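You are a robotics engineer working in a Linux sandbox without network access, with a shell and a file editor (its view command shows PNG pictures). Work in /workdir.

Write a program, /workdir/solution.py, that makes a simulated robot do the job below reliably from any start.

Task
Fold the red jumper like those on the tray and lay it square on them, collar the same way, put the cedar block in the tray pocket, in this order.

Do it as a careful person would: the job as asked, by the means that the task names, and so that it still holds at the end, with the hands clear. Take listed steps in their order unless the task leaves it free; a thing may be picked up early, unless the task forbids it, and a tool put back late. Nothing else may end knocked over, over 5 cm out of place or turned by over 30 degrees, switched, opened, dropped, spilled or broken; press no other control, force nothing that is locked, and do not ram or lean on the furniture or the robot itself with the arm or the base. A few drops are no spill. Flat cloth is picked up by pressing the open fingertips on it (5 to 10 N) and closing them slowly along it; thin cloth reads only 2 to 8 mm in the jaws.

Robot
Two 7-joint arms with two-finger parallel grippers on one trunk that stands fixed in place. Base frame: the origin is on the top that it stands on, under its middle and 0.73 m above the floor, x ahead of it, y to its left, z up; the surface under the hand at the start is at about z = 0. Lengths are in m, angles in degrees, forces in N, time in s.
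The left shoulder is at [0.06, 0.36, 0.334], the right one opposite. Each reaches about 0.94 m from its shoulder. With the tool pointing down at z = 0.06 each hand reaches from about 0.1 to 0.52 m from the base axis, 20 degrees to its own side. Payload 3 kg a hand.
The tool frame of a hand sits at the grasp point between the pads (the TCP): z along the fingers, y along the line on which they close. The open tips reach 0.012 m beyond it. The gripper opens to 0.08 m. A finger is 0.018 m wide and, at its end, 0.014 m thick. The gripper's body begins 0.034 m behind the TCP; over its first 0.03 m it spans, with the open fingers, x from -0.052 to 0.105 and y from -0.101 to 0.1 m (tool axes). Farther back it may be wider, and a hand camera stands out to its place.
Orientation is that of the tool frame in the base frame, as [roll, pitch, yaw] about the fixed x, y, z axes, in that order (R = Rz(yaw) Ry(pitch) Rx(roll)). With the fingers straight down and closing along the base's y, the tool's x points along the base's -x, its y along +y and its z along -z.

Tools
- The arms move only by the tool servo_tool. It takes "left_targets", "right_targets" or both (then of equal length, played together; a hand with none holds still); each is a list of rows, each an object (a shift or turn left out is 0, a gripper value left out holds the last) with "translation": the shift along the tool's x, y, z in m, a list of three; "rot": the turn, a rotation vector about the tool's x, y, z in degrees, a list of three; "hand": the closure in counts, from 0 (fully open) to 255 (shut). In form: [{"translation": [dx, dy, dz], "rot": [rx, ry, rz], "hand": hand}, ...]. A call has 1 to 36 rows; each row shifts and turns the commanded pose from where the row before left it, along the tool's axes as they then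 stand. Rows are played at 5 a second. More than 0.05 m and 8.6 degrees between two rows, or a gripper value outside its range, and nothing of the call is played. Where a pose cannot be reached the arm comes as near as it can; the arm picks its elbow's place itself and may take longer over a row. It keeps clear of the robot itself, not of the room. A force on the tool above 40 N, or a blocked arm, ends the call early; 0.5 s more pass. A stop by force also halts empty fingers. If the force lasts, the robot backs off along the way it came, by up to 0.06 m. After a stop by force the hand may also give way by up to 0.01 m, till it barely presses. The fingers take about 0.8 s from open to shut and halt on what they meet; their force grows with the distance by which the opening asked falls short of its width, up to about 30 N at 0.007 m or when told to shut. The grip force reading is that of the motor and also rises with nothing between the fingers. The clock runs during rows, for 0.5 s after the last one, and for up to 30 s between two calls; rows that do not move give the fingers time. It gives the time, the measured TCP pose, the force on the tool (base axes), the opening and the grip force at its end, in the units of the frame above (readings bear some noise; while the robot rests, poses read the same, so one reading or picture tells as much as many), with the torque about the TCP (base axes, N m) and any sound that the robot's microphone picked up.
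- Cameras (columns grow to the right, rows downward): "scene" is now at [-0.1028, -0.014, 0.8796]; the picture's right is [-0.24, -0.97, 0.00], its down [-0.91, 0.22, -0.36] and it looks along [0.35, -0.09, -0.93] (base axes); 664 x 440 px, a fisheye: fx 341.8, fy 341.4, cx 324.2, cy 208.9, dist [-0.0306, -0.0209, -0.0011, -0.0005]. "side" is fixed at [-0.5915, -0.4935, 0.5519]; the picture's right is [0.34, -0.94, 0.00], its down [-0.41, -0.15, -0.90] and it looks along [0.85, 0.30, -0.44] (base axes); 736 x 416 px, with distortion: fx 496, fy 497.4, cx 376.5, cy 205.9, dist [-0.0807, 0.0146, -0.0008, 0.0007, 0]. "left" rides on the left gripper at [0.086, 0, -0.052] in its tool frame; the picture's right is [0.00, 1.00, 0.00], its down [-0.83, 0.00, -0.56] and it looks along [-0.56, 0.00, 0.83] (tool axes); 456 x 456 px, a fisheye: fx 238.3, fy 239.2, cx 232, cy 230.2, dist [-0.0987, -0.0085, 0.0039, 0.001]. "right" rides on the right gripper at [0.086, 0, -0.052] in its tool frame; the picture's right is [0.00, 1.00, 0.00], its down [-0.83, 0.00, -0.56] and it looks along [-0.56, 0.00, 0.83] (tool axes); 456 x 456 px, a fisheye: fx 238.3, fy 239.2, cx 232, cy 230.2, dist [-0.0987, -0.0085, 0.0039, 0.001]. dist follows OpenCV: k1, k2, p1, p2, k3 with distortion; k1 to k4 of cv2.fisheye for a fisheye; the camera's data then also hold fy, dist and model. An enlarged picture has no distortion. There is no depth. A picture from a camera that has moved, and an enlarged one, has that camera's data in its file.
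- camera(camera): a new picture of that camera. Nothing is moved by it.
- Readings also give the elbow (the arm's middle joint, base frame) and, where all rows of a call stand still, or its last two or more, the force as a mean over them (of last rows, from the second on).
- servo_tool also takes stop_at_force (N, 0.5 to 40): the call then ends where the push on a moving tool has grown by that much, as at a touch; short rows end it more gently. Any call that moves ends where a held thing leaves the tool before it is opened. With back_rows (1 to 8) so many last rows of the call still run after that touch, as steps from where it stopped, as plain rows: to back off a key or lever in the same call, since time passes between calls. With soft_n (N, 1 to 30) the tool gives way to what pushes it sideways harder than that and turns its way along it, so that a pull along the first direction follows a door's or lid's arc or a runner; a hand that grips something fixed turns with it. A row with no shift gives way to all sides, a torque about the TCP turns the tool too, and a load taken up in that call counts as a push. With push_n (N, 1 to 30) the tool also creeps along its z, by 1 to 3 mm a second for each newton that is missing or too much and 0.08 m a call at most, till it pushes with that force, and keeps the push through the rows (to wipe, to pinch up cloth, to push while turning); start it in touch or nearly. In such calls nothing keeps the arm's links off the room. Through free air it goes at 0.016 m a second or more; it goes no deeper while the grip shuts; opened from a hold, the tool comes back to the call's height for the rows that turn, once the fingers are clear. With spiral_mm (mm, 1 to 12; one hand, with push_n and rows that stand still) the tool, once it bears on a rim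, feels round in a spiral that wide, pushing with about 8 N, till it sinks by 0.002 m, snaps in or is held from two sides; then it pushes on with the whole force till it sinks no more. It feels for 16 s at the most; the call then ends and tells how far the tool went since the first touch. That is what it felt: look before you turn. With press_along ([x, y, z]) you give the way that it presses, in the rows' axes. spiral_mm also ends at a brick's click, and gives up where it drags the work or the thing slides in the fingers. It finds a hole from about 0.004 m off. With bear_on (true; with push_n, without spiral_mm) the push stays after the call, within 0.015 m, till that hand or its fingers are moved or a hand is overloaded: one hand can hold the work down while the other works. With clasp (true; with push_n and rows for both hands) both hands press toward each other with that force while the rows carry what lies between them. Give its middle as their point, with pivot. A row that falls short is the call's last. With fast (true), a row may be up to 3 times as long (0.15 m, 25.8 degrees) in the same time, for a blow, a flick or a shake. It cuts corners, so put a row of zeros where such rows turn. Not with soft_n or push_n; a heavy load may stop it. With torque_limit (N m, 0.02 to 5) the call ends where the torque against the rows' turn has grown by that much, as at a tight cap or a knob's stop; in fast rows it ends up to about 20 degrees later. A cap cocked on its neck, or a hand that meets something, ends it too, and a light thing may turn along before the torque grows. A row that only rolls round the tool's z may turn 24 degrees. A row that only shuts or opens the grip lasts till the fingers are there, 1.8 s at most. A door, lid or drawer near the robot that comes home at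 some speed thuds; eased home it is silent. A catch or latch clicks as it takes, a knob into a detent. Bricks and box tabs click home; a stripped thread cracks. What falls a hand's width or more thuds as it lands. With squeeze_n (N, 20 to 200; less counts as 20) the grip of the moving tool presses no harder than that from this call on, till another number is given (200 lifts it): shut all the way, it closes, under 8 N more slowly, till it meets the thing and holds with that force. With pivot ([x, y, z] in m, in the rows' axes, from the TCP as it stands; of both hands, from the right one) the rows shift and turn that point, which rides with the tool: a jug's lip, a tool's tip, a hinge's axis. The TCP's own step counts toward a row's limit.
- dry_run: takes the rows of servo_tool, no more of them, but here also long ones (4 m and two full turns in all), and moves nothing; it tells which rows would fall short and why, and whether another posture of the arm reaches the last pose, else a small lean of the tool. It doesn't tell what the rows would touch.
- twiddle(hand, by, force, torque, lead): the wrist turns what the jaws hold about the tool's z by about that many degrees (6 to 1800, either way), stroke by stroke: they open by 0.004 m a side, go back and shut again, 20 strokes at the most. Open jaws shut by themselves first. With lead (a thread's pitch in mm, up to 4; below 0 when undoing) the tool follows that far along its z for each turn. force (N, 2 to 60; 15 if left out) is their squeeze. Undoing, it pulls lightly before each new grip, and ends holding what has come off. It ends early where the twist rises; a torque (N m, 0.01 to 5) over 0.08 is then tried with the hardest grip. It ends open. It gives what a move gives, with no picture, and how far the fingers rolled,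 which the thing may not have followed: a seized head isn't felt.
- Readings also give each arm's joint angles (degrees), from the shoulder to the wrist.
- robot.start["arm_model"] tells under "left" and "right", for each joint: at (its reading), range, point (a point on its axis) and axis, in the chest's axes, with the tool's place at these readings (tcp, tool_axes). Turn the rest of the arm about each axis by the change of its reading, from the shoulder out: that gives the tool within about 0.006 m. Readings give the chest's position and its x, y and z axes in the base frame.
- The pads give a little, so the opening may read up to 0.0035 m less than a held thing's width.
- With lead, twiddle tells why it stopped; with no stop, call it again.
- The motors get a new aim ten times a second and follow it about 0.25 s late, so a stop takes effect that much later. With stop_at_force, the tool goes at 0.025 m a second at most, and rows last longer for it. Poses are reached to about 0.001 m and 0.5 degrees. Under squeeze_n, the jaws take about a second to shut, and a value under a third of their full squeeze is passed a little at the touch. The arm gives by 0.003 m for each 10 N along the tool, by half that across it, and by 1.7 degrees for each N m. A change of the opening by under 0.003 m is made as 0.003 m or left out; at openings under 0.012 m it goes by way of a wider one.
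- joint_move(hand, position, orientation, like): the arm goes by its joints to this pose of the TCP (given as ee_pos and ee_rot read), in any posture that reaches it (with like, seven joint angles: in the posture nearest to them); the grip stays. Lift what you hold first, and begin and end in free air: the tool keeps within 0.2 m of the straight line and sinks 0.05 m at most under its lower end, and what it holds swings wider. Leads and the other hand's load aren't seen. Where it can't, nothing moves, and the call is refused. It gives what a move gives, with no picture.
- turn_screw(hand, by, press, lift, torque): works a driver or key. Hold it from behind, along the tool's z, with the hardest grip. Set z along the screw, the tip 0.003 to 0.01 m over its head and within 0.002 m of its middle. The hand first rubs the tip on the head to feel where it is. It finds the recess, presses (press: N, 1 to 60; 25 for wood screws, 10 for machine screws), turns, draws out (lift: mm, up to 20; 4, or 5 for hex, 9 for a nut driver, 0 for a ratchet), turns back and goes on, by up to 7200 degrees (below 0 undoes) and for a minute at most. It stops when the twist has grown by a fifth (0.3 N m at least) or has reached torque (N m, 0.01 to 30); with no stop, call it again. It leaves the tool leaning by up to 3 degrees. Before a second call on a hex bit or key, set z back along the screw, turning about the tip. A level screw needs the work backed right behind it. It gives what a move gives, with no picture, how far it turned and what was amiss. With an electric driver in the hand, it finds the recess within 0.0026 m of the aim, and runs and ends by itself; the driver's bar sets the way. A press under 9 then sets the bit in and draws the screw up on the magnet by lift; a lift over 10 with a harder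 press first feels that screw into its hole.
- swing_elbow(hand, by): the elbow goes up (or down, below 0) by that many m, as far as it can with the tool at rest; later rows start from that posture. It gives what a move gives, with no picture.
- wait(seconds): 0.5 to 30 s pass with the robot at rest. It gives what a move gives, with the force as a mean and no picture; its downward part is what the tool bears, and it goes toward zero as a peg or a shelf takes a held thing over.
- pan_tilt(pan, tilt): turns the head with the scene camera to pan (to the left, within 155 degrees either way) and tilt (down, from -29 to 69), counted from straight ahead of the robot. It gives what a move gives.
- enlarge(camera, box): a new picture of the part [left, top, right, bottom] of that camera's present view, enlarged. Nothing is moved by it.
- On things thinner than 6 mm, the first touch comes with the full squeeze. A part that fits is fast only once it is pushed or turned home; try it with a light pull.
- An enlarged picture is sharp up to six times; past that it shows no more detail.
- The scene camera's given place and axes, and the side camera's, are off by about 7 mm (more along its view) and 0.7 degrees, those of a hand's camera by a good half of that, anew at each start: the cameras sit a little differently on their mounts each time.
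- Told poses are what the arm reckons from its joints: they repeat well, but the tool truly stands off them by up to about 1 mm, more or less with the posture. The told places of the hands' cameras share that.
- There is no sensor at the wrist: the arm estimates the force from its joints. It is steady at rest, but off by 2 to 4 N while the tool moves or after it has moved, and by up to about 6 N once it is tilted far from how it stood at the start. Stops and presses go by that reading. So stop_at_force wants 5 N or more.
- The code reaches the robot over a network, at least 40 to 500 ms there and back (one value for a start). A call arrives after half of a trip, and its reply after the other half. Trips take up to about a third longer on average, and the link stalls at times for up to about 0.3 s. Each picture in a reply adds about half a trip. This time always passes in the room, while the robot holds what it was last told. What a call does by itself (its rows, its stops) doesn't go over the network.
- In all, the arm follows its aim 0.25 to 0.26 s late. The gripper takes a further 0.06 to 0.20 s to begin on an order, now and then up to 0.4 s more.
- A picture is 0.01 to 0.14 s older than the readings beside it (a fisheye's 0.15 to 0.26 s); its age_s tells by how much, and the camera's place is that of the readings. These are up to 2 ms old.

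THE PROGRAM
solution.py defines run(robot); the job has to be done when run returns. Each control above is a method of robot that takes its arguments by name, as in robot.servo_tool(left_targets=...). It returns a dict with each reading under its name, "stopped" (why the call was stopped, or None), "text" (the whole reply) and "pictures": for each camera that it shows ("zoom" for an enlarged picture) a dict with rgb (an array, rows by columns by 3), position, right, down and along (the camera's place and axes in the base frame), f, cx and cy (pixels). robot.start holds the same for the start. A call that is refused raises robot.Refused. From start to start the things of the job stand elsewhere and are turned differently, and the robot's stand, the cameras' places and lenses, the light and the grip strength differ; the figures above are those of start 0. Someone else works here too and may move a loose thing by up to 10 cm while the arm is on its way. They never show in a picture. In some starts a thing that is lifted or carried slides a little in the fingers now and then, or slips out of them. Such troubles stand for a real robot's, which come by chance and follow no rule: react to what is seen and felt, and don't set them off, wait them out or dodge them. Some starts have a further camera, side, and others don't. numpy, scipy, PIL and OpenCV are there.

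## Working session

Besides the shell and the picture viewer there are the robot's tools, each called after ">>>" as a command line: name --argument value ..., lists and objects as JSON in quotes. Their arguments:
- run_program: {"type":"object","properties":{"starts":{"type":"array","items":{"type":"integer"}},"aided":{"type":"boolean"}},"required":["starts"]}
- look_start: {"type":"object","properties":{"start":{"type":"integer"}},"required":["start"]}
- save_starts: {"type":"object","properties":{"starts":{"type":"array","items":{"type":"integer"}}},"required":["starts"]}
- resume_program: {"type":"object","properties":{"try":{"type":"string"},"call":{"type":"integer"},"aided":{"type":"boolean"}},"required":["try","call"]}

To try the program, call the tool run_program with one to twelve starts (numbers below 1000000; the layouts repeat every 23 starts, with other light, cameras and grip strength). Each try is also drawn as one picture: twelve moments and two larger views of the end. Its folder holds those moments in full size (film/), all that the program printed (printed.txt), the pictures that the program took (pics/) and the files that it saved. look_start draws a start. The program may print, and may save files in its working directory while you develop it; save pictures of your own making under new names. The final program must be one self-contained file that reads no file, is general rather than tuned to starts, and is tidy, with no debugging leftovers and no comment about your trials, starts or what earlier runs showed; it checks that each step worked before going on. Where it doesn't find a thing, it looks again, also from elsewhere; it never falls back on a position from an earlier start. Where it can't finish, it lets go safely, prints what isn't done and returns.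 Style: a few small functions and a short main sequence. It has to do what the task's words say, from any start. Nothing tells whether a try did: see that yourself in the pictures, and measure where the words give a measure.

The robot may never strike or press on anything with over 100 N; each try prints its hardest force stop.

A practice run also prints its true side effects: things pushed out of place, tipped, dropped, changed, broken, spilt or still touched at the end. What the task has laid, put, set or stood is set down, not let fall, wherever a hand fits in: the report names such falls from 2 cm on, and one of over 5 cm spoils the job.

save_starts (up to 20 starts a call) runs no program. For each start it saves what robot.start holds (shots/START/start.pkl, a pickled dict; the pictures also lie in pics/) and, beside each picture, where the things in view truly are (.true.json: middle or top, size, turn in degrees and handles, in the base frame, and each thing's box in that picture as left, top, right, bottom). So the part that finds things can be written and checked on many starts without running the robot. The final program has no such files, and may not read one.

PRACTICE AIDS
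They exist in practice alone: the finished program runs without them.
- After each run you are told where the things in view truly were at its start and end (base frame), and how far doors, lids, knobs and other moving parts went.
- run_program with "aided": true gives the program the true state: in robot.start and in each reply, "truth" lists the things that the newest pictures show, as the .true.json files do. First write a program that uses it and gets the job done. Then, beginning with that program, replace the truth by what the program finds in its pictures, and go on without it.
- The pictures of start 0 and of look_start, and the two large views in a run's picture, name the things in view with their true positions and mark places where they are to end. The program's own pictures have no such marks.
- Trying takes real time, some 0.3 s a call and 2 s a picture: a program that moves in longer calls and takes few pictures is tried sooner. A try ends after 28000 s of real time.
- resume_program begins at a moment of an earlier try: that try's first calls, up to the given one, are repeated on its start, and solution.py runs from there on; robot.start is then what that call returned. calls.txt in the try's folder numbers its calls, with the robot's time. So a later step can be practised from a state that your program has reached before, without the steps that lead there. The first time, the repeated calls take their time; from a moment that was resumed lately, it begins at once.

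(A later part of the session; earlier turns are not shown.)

View /workdir/tmp/m.png

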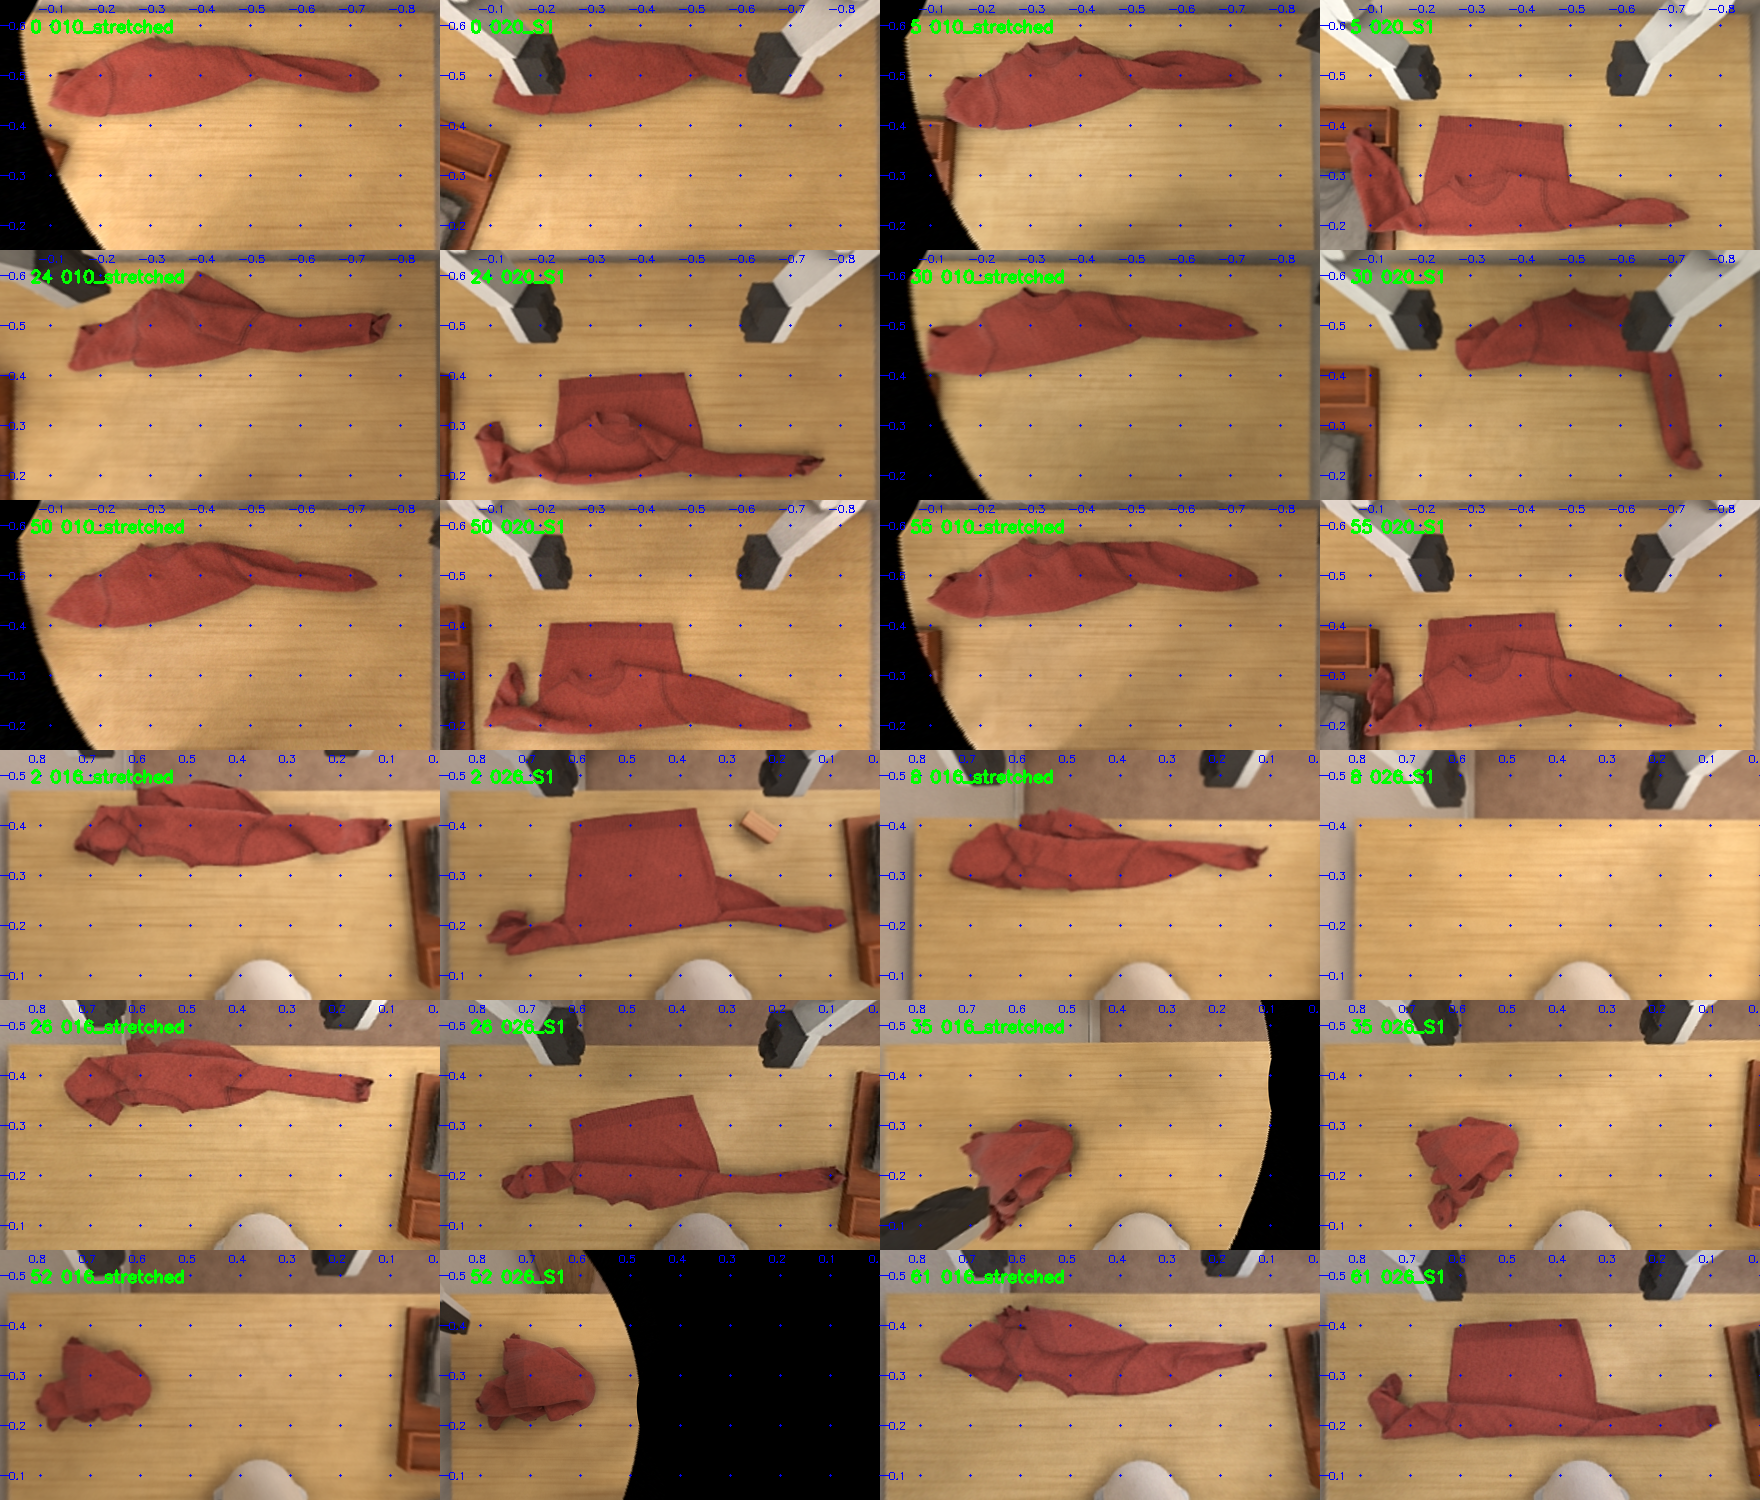

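```bash
cd /workdir && for s in 8 52 35; do echo "== $s"; cut -c1-230 runs/008_start$s/log.txt | grep -v "camera real" | sed -n '1,70p' | tail -n +8 | head -48; done
```

```text
== 8
[6] servo_tool real 4 sim 10.5  
    right [0.3388, 0.0553, 0.1158] aim [35.  0.  0.] err 0.000 F [0.2, -0.4, -0.5] w 0.0317 q [38, 15, 17, 137, -9, 29, 27]
[7] servo_tool real 11 sim 14.5  
    right [0.3894, -0.3304, 0.0183] aim [0. 0. 0.] err 0.001 F [0.6, -1.1, 0.9] w 0.0317 q [9, 17, 0, 164, 14, -2, -5]
[8] servo_tool real 4 sim 15.9  
    right [0.3895, -0.3305, 0.0183] aim [0. 0. 0.] err 0.001 F [0.5, -1.1, 1.0] w 0.08 q [9, 17, 0, 164, 14, -2, -5]
[9] servo_tool real 6 sim 20.2  
    right [0.3304, -0.1003, 0.3001] aim [90.  0.  0.] err 0.001 F [1.0, -1.5, -1.3] w 0.08 q [54, -29, -10, 152, -6, 56, -42]
[10] servo_tool real 11 sim 22.8  
    left [0.17, 0.6588, 0.0237] aim [-6.  0.  0.] err 0.002 F [-0.7, -1.7, 0.0] w 0.0349 q [-59, 16, -1, 165, 38, 0, -104]
[11] servo_tool real 82 sim 25.9  
    left [0.1702, 0.6586, 0.0152] aim [-6.  0.  0.] err 0.009 F [0.4, -1.0, 5.8] w 0.0032 q [-67, 18, 6, 164, 39, -3, -106]
[12] servo_tool real 155 sim 31.9 stopped in row 26 (left hand): the force on the tool passed its limit  ['stops so far: 1, the hardest at 40 N', 'stopped in row 26 (left hand): the force on the tool passed its limit at 40 N (the 
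    left [0.3494, 0.7412, 0.6884] aim [-90.   0.   0.] err 0.019 F [-3.5, -9.5, 1.1] w 0.0029 q [-18, 0, -34, 63, 0, 117, -143]
    right [0.3302, -0.15, 0.2998] aim [90.  0.  0.] err 0.000 F [-0.4, -0.1, -0.7] w 0.08 q [50, -36, -12, 157, -8, 58, -45]
    T {'own_corners': [[0.31, 0.589, 0.007], [0.35, 0.747, 0.674], [0.293, 0.682, 0.419], [0.368, 0.78, 0.129]], 'neck': [0.293, 0.721, 0.259], 'lies_open': 0.13, 'top_z': 0.69}
[13] servo_tool real 144 sim 37.5  ['stops so far: 1, the hardest at 40 N']
    left [0.3438, 0.1671, 0.0323] aim [-90.   0.   0.] err 0.004 F [0.1, -1.4, -0.1] w 0.0029 q [9, 16, 14, 161, -42, 5, -25]
[14] servo_tool real 28 sim 38.9  ['stops so far: 1, the hardest at 40 N']
    left [0.3437, 0.1669, 0.0323] aim [-90.   0.   0.] err 0.004 F [0.1, -1.6, -0.2] w 0.0486 q [10, 16, 14, 161, -42, 5, -25]
[15] servo_tool real 6 sim 43.2  ['stops so far: 1, the hardest at 40 N']
    left [0.3629, 0.439, 0.4093] aim [  0. -34.  -0.] err 0.002 F [-0.4, -2.2, -0.6] w 0.0797 q [-38, -24, 23, 128, -1, 106, -19]
    T {'own_corners': [[0.312, 0.589, 0.005], [0.361, 0.134, 0.025], [0.281, 0.373, 0.001], [0.406, 0.647, 0.012]], 'neck': [0.292, 0.539, 0.026], 'lies_open': 0.44, 'top_z': 0.033}
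cuff left [0.32167778 0.72065556] [ 0.20343445 -0.97908857]
cuff right [0.33619247 0.1380251 ] [0.05932381 0.99823879]
[17] servo_tool real 20 sim 48.1  ['stops so far: 1, the hardest at 40 N']
    left [0.3198, 0.7196, 0.0232] aim [102.   0.   0.] err 0.002 F [0.4, -0.4, -1.1] w 0.0496 q [-63, 24, 6, 145, -14, 12, 58]
    right [0.3366, 0.1383, 0.0246] aim [ 87.  -1. -12.] err 0.001 F [-0.5, -0.9, -0.2] w 0.0499 q [63, 38, -1, 112, -6, 41, -19]
[18] servo_tool real 218 sim 57.6  ['stops so far: 1, the hardest at 40 N']
    left [0.3207, 0.7199, 0.0141] aim [102.   0.   0.] err 0.010 F [-0.4, 0.0, 6.1] w 0.0074 q [-62, 25, 6, 145, -14, 10, 58]
    right [0.3365, 0.1358, 0.0139] aim [ 87.  -1. -12.] err 0.010 F [0.0, -2.5, 7.5] w 0.007 q [63, 39, -1, 112, -6, 40, -19]
[19] servo_tool real 84 sim 61.0 stopped in row 14 (left hand): the arm was blocked (hand on something  ['the left wrist leant on something, up to 81 N', 'hardest press of base, trunk or arm so far: 49 N', 'stops so far: 2, the ha
    left [0.5264, 0.7363, 0.3502] aim [ 90.   0. -18.] err 0.014 F [0.3, -2.8, -2.0] w 0.0048 q [-65, 17, 26, 94, 5, 82, 48]
    right [0.5216, 0.0952, 0.3516] aim [90.  0. 30.] err 0.012 F [1.4, 1.2, -1.0] w 0.0067 q [36, 8, 5, 112, 31, 45, -68]
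    T {'own_corners': [[0.518, 0.696, 0.233], [0.524, 0.101, 0.342], [0.487, 0.356, 0.278], [0.576, 0.652, 0.306]], 'neck': [0.497, 0.522, 0.31], 'lies_open': 0.26, 'top_z': 0.37}
[20] pan_tilt real 24 sim 62.2  ['hardest press of base, trunk or arm so far: 49 N', 'stops so far: 2, the hardest at 40 N']
[23] servo_tool real 29 sim 63.7 stopped in row 4 (left hand): the arm was blocked; the commanded pose  ['the left wrist leant on something, up to 31 N', 'hardest press of base, trunk or arm so far: 49 N', 'stops so far: 3, the ha
    left [0.5073, 0.7348, 0.3356] aim [90.  0.  0.] err 0.430 F [0.3, -2.9, -0.4] w 0.0048 q [-66, 14, 25, 99, 7, 79, 46]
    right [0.5, 0.0965, 0.3349] aim [90.  0.  0.] err 0.391 F [0.0, 1.2, 0.9] w 0.0067 q [36, 6, 6, 116, 32, 41, -69]
    T {'own_corners': [[0.493, 0.685, 0.221], [0.502, 0.102, 0.325], [0.484, 0.357, 0.252], [0.565, 0.65, 0.303]], 'neck': [0.483, 0.523, 0.289], 'lies_open': 0.24, 'top_z': 0.353}
[24] servo_tool real 53 sim 65.3  ['hardest press of base, trunk or arm so far: 49 N', 'stops so far: 3, the hardest at 40 N']
    left [0.5075, 0.7345, 0.335] aim [90.  0.  0.] err 0.430 F [0.2, -1.5, 0.0] w 0.049 q [-66, 14, 25, 99, 7, 79, 46]
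    right [0.5011, 0.0952, 0.3354] aim [90.  0.  0.] err 0.392 F [1.1, -0.2, -0.5] w 0.0483 q [36, 6, 6, 116, 32, 41, -69]
[25] servo_tool real 17 sim 70.9  ['hardest press of base, trunk or arm so far: 49 N', 'stops so far: 3, the hardest at 40 N']
    left [0.3385, 0.4201, 0.3593] aim [ -0. -34.   0.] err 0.001 F [-0.2, -0.1, 0.1] w 0.08 q [-41, -29, 29, 138, 3, 100, -20]
    right [0.3298, -0.0191, 0.2996] aim [90.  0.  0.] err 0.001 F [-0.5, -0.2, -0.7] w 0.08 q [43, -17, 8, 142, 3, 55, -40]
    T {'own_corners': [[0.542, 0.642, -0.728], [0.261, 0.143, -0.709], [0.354, 0.197, -0.729], [0.401, 0.442, -0.725]], 'neck': [0.336, 0.322, -0.725], 'lies_open': 0.54, 'top_z': -0.685}
== 52
[6] servo_tool real 5 sim 11.7  
    right [0.4039, 0.184, 0.1158] aim [87.  0.  0.] err 0.001 F [0.3, -0.6, 0.9] w 0.0315 q [42, 34, 17, 105, -14, 43, -21]
[7] servo_tool real 15 sim 17.4  
    right [0.3902, -0.3289, 0.0164] aim [0. 0. 0.] err 0.001 F [-3.7, 2.0, 16.3] w 0.0316 q [10, 18, 2, 163, 24, -1, -12]
[8] servo_tool real 6 sim 19.4  
    right [0.3896, -0.3291, 0.0165] aim [0. 0. 0.] err 0.001 F [2.3, -1.6, 1.8] w 0.08 q [9, 18, 2, 164, 24, -1, -12]
[9] servo_tool real 7 sim 24.1  
    right [0.3308, -0.1003, 0.2987] aim [90.  0.  0.] err 0.002 F [2.1, -0.6, 1.2] w 0.08 q [58, -29, -14, 152, -8, 57, -39]
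[10] servo_tool real 18 sim 27.0  
    left [0.2043, 0.7729, 0.0253] aim [-16.   0.   0.] err 0.002 F [0.4, 0.2, -0.8] w 0.0347 q [-54, 23, -12, 146, 22, 12, -103]
[11] servo_tool real 91 sim 30.8 stopped in row 5 (left hand): the force on the tool passed its limit a ['stops so far: 1, the hardest at 40 N', 'stopped in row 5 (left hand): the force on the tool passed its limit at 40 N (the re
    left [0.2051, 0.7728, 0.0136] aim [-16.   0.   0.] err 0.010 F [-0.8, -0.4, 0.6] w 0.0217 q [-56, 26, -10, 145, 24, 10, -104]
[12] servo_tool real 49 sim 36.9  ['stops so far: 1, the hardest at 40 N']
    left [0.3806, 0.7588, 0.6893] aim [-90.   0.   0.] err 0.002 F [-0.1, -1.3, -0.7] w 0.0217 q [-31, 10, -26, 50, 5, 120, -144]
    right [0.3302, -0.1498, 0.2998] aim [90.  0.  0.] err 0.000 F [-0.2, -0.4, 2.8] w 0.08 q [54, -37, -16, 157, -11, 59, -43]
    T {'own_corners': [[0.302, 0.615, 0.003], [0.196, 0.775, 0.004], [0.282, 0.752, 0.035], [0.304, 0.658, 0.001]], 'neck': [0.215, 0.688, 0.004], 'lies_open': 0.19, 'top_z': 0.07}
[13] servo_tool real 10 sim 42.7  ['stops so far: 1, the hardest at 40 N']
    left [0.379, 0.1712, 0.0284] aim [-90.   0.   0.] err 0.002 F [-1.0, -1.1, -1.2] w 0.0217 q [10, 18, 12, 157, -34, 7, -35]
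[14] servo_tool real 3 sim 44.2  ['stops so far: 1, the hardest at 40 N']
    left [0.379, 0.1714, 0.0284] aim [-90.   0.   0.] err 0.002 F [-0.9, -0.7, -1.3] w 0.0488 q [10, 18, 12, 157, -34, 7, -35]
[15] servo_tool real 6 sim 48.6  ['stops so far: 1, the hardest at 40 N']
    left [0.3982, 0.4399, 0.4082] aim [ -0. -34.   0.] err 0.001 F [0.4, -1.6, -2.4] w 0.0797 q [-32, -16, 20, 122, -2, 106, -15]
    T {'own_corners': [[0.302, 0.615, 0.003], [0.196, 0.775, 0.004], [0.282, 0.752, 0.035], [0.304, 0.658, 0.001]], 'neck': [0.215, 0.688, 0.004], 'lies_open': 0.19, 'top_z': 0.07}
cuff left [0.23001848 0.78327021] [ 0.46360088 -0.88604414]
cuff right [0.27053796 0.59753579] [0.13629154 0.99066877]
[17] servo_tool real 10 sim 54.8  ['right hand out of reach, approached as far as the arm can: row 14 (row 14: the arm is stretched; short by 0.008 m and 0.0 degrees)', 'stops so far: 1, the hardest at 40 N']
    left [0.2776, 0.6888, 0.1724] aim [118.   0.   0.] err 0.182 F [-0.5, -1.6, -0.1] w 0.0497 q [5, -14, -62, 152, -29, 45, 52]
    right [0.2855, 0.3825, 0.1433] aim [ 82.  -2. -12.] err 0.246 F [0.7, -1.1, 1.0] w 0.0501 q [74, 74, -1, 26, 0, 89, -11]
[18] servo_tool real 6 sim 58.4  ['stops so far: 1, the hardest at 40 N']
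    left [0.2751, 0.6886, 0.1573] aim [118.   0.   0.] err 0.170 F [0.3, -0.6, 0.8] w 0.0 q [7, -10, -64, 153, -27, 41, 51]
    right [0.2859, 0.3792, 0.1263] aim [ 82.  -2. -12.] err 0.242 F [-0.3, -1.1, -1.5] w 0.0 q [74, 81, -1, 15, 0, 92, -11]
[19] servo_tool real 3 sim 59.7  ['right hand out of reach, approached as far as the arm can: row 1 (row 1: joint 4 at its end (1 is at the shoulder); short by 0.007 m and 1.0 degrees)', 'stops so far: 1, the hardest at 40 N']
    left [0.281, 0.6912, 0.1597] aim [ 90.   0. -18.] err 0.324 F [-1.3, -1.1, -0.1] w 0.0 q [8, -10, -64, 152, -25, 41, 50]
    right [0.2891, 0.3713, 0.1298] aim [90.  0. 30.] err 0.433 F [-0.1, -0.9, -0.2] w 0.0 q [73, 85, -1, 7, 0, 96, -12]
    T {'own_corners': [[0.302, 0.615, 0.003], [0.196, 0.775, 0.004], [0.282, 0.752, 0.035], [0.304, 0.658, 0.001]], 'neck': [0.215, 0.688, 0.004], 'lies_open': 0.19, 'top_z': 0.07}
[20] pan_tilt real 2 sim 61.3  ['stops so far: 1, the hardest at 40 N']
[23] servo_tool real 5 sim 63.7  ['right hand out of reach, approached as far as the arm can: row 1 (row 1: joint 4 at its end (1 is at the shoulder); short by 0.011 m and 1.0 degrees)', 'stops so far: 1, the hardest at 40 N']
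    left [0.285, 0.6927, 0.1629] aim [90.  0.  0.] err 0.159 F [-0.5, -0.3, -1.3] w 0.0 q [13, -11, -69, 151, -26, 42, 51]
    right [0.29, 0.3716, 0.1301] aim [90.  0.  0.] err 0.285 F [0.7, -1.0, 0.0] w 0.0 q [73, 85, -1, 7, 0, 96, -12]
    T {'own_corners': [[0.302, 0.615, 0.003], [0.196, 0.775, 0.004], [0.282, 0.752, 0.035], [0.304, 0.658, 0.001]], 'neck': [0.215, 0.688, 0.004], 'lies_open': 0.19, 'top_z': 0.07}
[24] servo_tool real 2 sim 65.3  ['stops so far: 1, the hardest at 40 N']
    left [0.2849, 0.6928, 0.1629] aim [90.  0.  0.] err 0.159 F [-0.6, -0.3, -1.5] w 0.0488 q [13, -11, -69, 151, -26, 42, 51]
    right [0.29, 0.3717, 0.1305] aim [90.  0.  0.] err 0.285 F [0.4, -1.2, 0.7] w 0.0485 q [73, 85, -1, 7, 0, 96, -12]
[25] servo_tool real 5 sim 66.9  ['right hand out of reach, approached as far as the arm can: row 1 (row 1: joint 4 at its end (1 is at the shoulder); short by 0.016 m and 1.0 degrees)', 'stops so far: 1, the hardest at 40 N']
    left [0.28, 0.6948, 0.1606] aim [ -0. -34.   0.] err 0.344 F [1.6, -0.5, 1.1] w 0.0797 q [12, -12, -70, 151, -26, 41, 50]
    right [0.2892, 0.3711, 0.1313] aim [90.  0.  0.] err 0.428 F [0.9, -1.8, 0.1] w 0.0796 q [73, 85, -1, 7, 0, 96, -12]
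    T {'own_corners': [[0.302, 0.615, 0.003], [0.196, 0.775, 0.004], [0.282, 0.752, 0.035], [0.304, 0.658, 0.001]], 'neck': [0.215, 0.688, 0.004], 'lies_open': 0.19, 'top_z': 0.07}
hem [0.3535 0.635 ] [0.3795 0.735 ] 0.10332473082471601 depth -0.1898480629297502
== 35
[6] servo_tool real 4 sim 10.3  
    right [0.3699, 0.1638, 0.1164] aim [79.  0.  0.] err 0.000 F [-0.2, 0.9, 0.8] w 0.0314 q [8, 46, 56, 111, -50, 51, 11]
[7] servo_tool real 15 sim 15.7  
    right [0.391, -0.3297, 0.0164] aim [0. 0. 0.] err 0.001 F [-0.9, -1.1, 5.2] w 0.0314 q [-60, 30, 46, 155, -83, 22, 65]
[8] servo_tool real 4 sim 17.3  
    right [0.391, -0.3298, 0.0164] aim [0. 0. 0.] err 0.001 F [-1.0, -0.7, 3.4] w 0.0799 q [-60, 30, 46, 155, -83, 21, 65]
[9] servo_tool real 7 sim 22.0  
    right [0.3297, -0.0993, 0.2992] aim [90.  0.  0.] err 0.001 F [0.5, -1.4, 0.0] w 0.0799 q [-79, 47, 127, 150, -39, 69, -14]
[10] servo_tool real 15 sim 27.2  
    left [0.1206, 0.6147, 0.0241] aim [22.  0.  0.] err 0.001 F [-0.2, 0.3, -0.2] w 0.0358 q [-146, -69, 113, 168, 108, 64, -111]
[11] servo_tool real 52 sim 29.7 stopped in row 6 (left hand): the force on the tool passed its limit a ['stops so far: 1, the hardest at 40 N', 'stopped in row 6 (left hand): the force on the tool passed its limit at 40 N (the re
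    left [0.1212, 0.6144, 0.0125] aim [22.  0.  0.] err 0.012 F [-0.4, 0.8, -1.2] w 0.0129 q [-148, -69, 115, 166, 110, 64, -112]
[12] servo_tool real 85 sim 35.4  ['left hand out of reach, approached as far as the arm can: row 24 (row 24: joint 1 at its end (1 is at the shoulder); short by 0.012 m and 0.0 degrees)', 'stops so far: 1, the hardest at 40 N']
    left [0.3787, 0.7312, 0.6919] aim [90.  0.  0.] err 0.029 F [-0.7, -0.9, -1.3] w 0.0129 q [-164, -16, 93, 57, 19, 121, 29]
    right [0.3296, -0.1494, 0.2995] aim [90.  0.  0.] err 0.001 F [-0.5, 1.3, 1.1] w 0.0799 q [-87, 55, 130, 154, -42, 73, -17]
    T {'own_corners': [[0.287, 0.534, 0.003], [0.172, 0.616, 0.042], [0.195, 0.638, 0.03], [0.266, 0.572, 0.001]], 'neck': [0.173, 0.551, 0.003], 'lies_open': 0.18, 'top_z': 0.07}
[13] servo_tool real 8 sim 39.5  ["left hand out of reach, approached as far as the arm can: row 17 (row 17: the arm would meet the robot's body; short by 0.04 m and 0.0 degrees)", 'stops so far: 1, the hardest at 40 N']
    left [0.3816, 0.3492, 0.2404] aim [90.  0.  0.] err 0.276 F [-0.2, -0.1, -0.1] w 0.0129 q [-67, -81, 67, 159, 65, 89, 42]
[14] servo_tool real 2 sim 40.8  ['stops so far: 1, the hardest at 40 N']
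    left [0.3818, 0.3494, 0.2402] aim [90.  0.  0.] err 0.276 F [-0.4, -0.8, -0.2] w 0.0489 q [-67, -81, 67, 159, 65, 89, 42]
[15] servo_tool real 3 sim 42.1  ["left hand out of reach, approached as far as the arm can: row 1 (row 1: the arm would meet the robot's body; short by 0.018 m and 0.0 degrees)", 'stops so far: 1, the hardest at 40 N']
    left [0.3818, 0.3494, 0.2402] aim [ -0. -34.   0.] err 0.192 F [-0.3, -0.7, -0.2] w 0.0799 q [-67, -81, 67, 159, 65, 89, 42]
    T {'own_corners': [[0.287, 0.534, 0.003], [0.172, 0.616, 0.042], [0.195, 0.638, 0.03], [0.266, 0.572, 0.001]], 'neck': [0.173, 0.551, 0.003], 'lies_open': 0.18, 'top_z': 0.07}
cuff left [0.25927737 0.69237226] [-0.38009781 -0.9249463 ]
cuff right [0.25998309 0.51196617] [-0.25795448  0.96615707]
[17] servo_tool real 5 sim 45.2 stopped in row 8 (left hand): the arm was blocked (arm near the other  ['right hand out of reach, approached as far as the arm can: row 7 (row 7: the arm would meet the other arm; short by 0.012 m a
    left [0.3426, 0.4588, 0.19] aim [68.  0.  0.] err 0.298 F [-0.4, -1.1, 0.3] w 0.0498 q [-80, -73, 72, 166, 69, 77, 16]
    right [0.3092, 0.0589, 0.23] aim [105.   3. -12.] err 0.500 F [-0.3, 0.4, 1.5] w 0.0498 q [-26, 50, 94, 130, -55, 73, 4]
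[18] servo_tool real 3 sim 47.7  ['stops so far: 2, the hardest at 40 N']
    left [0.3429, 0.4581, 0.1837] aim [68.  0.  0.] err 0.296 F [-1.2, -0.8, 1.1] w 0.0 q [-80, -72, 73, 167, 70, 76, 15]
    right [0.309, 0.0579, 0.2252] aim [105.   3. -12.] err 0.499 F [-1.1, -0.2, 2.3] w 0.0 q [-26, 50, 94, 131, -55, 72, 4]
[19] servo_tool real 8 sim 52.3  ['stops so far: 2, the hardest at 40 N']
    left [0.5292, 0.745, 0.3604] aim [ 90.   0. -18.] err 0.001 F [-1.1, -1.1, -1.1] w 0.0 q [-84, 24, 49, 90, -4, 84, 55]
    right [0.5303, 0.0946, 0.3604] aim [90.  0. 30.] err 0.001 F [-1.3, -1.9, -1.3] w 0.0 q [-32, 64, 96, 107, -56, 58, -16]
    T {'own_corners': [[0.287, 0.534, 0.003], [0.172, 0.616, 0.042], [0.195, 0.638, 0.03], [0.266, 0.572, 0.001]], 'neck': [0.173, 0.551, 0.003], 'lies_open': 0.18, 'top_z': 0.07}
[20] pan_tilt real 2 sim 53.8  ['stops so far: 2, the hardest at 40 N']
[23] servo_tool real 7 sim 59.1  ['stops so far: 2, the hardest at 40 N']
    left [0.2006, 0.7349, 0.035] aim [90.  0.  0.] err 0.001 F [-0.4, -0.7, -0.5] w 0.0 q [-95, 20, 18, 152, -31, 11, 43]
    right [0.1991, 0.1065, 0.0866] aim [90.  0.  0.] err 0.002 F [-0.5, 0.2, 1.6] w 0.0 q [-3, 55, 72, 134, -72, 54, 30]
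    T {'own_corners': [[0.287, 0.534, 0.003], [0.172, 0.616, 0.042], [0.195, 0.638, 0.03], [0.266, 0.572, 0.001]], 'neck': [0.173, 0.551, 0.003], 'lies_open': 0.18, 'top_z': 0.07}
[24] servo_tool real 2 sim 60.4  ['stops so far: 2, the hardest at 40 N']
    left [0.2005, 0.735, 0.0348] aim [90.  0.  0.] err 0.001 F [-0.1, -0.7, -0.4] w 0.0486 q [-95, 20, 18, 152, -31, 11, 43]
    right [0.1992, 0.1065, 0.0866] aim [90.  0.  0.] err 0.002 F [-0.3, 0.3, 1.6] w 0.0482 q [-3, 55, 72, 134, -72, 54, 30]
[25] servo_tool real 7 sim 64.7  ['stops so far: 2, the hardest at 40 N']
    left [0.3419, 0.4192, 0.3575] aim [ -0. -34.   0.] err 0.003 F [0.1, -0.9, -1.1] w 0.0797 q [-58, -35, 43, 138, 8, 101, -28]
    right [0.33, -0.0193, 0.2994] aim [90.  0.  0.] err 0.001 F [-1.9, 1.4, 0.1] w 0.0799 q [-48, 59, 112, 138, -54, 80, 3]
    T {'own_corners': [[0.287, 0.534, 0.003], [0.172, 0.616, 0.042], [0.195, 0.638, 0.03], [0.266, 0.572, 0.001]], 'neck': [0.173, 0.551, 0.003], 'lies_open': 0.18, 'top_z': 0.07}
hem [0.2994 0.511 ] [0.2875 0.675 ] 0.16443117101085197 depth -0.19040976116227576
```

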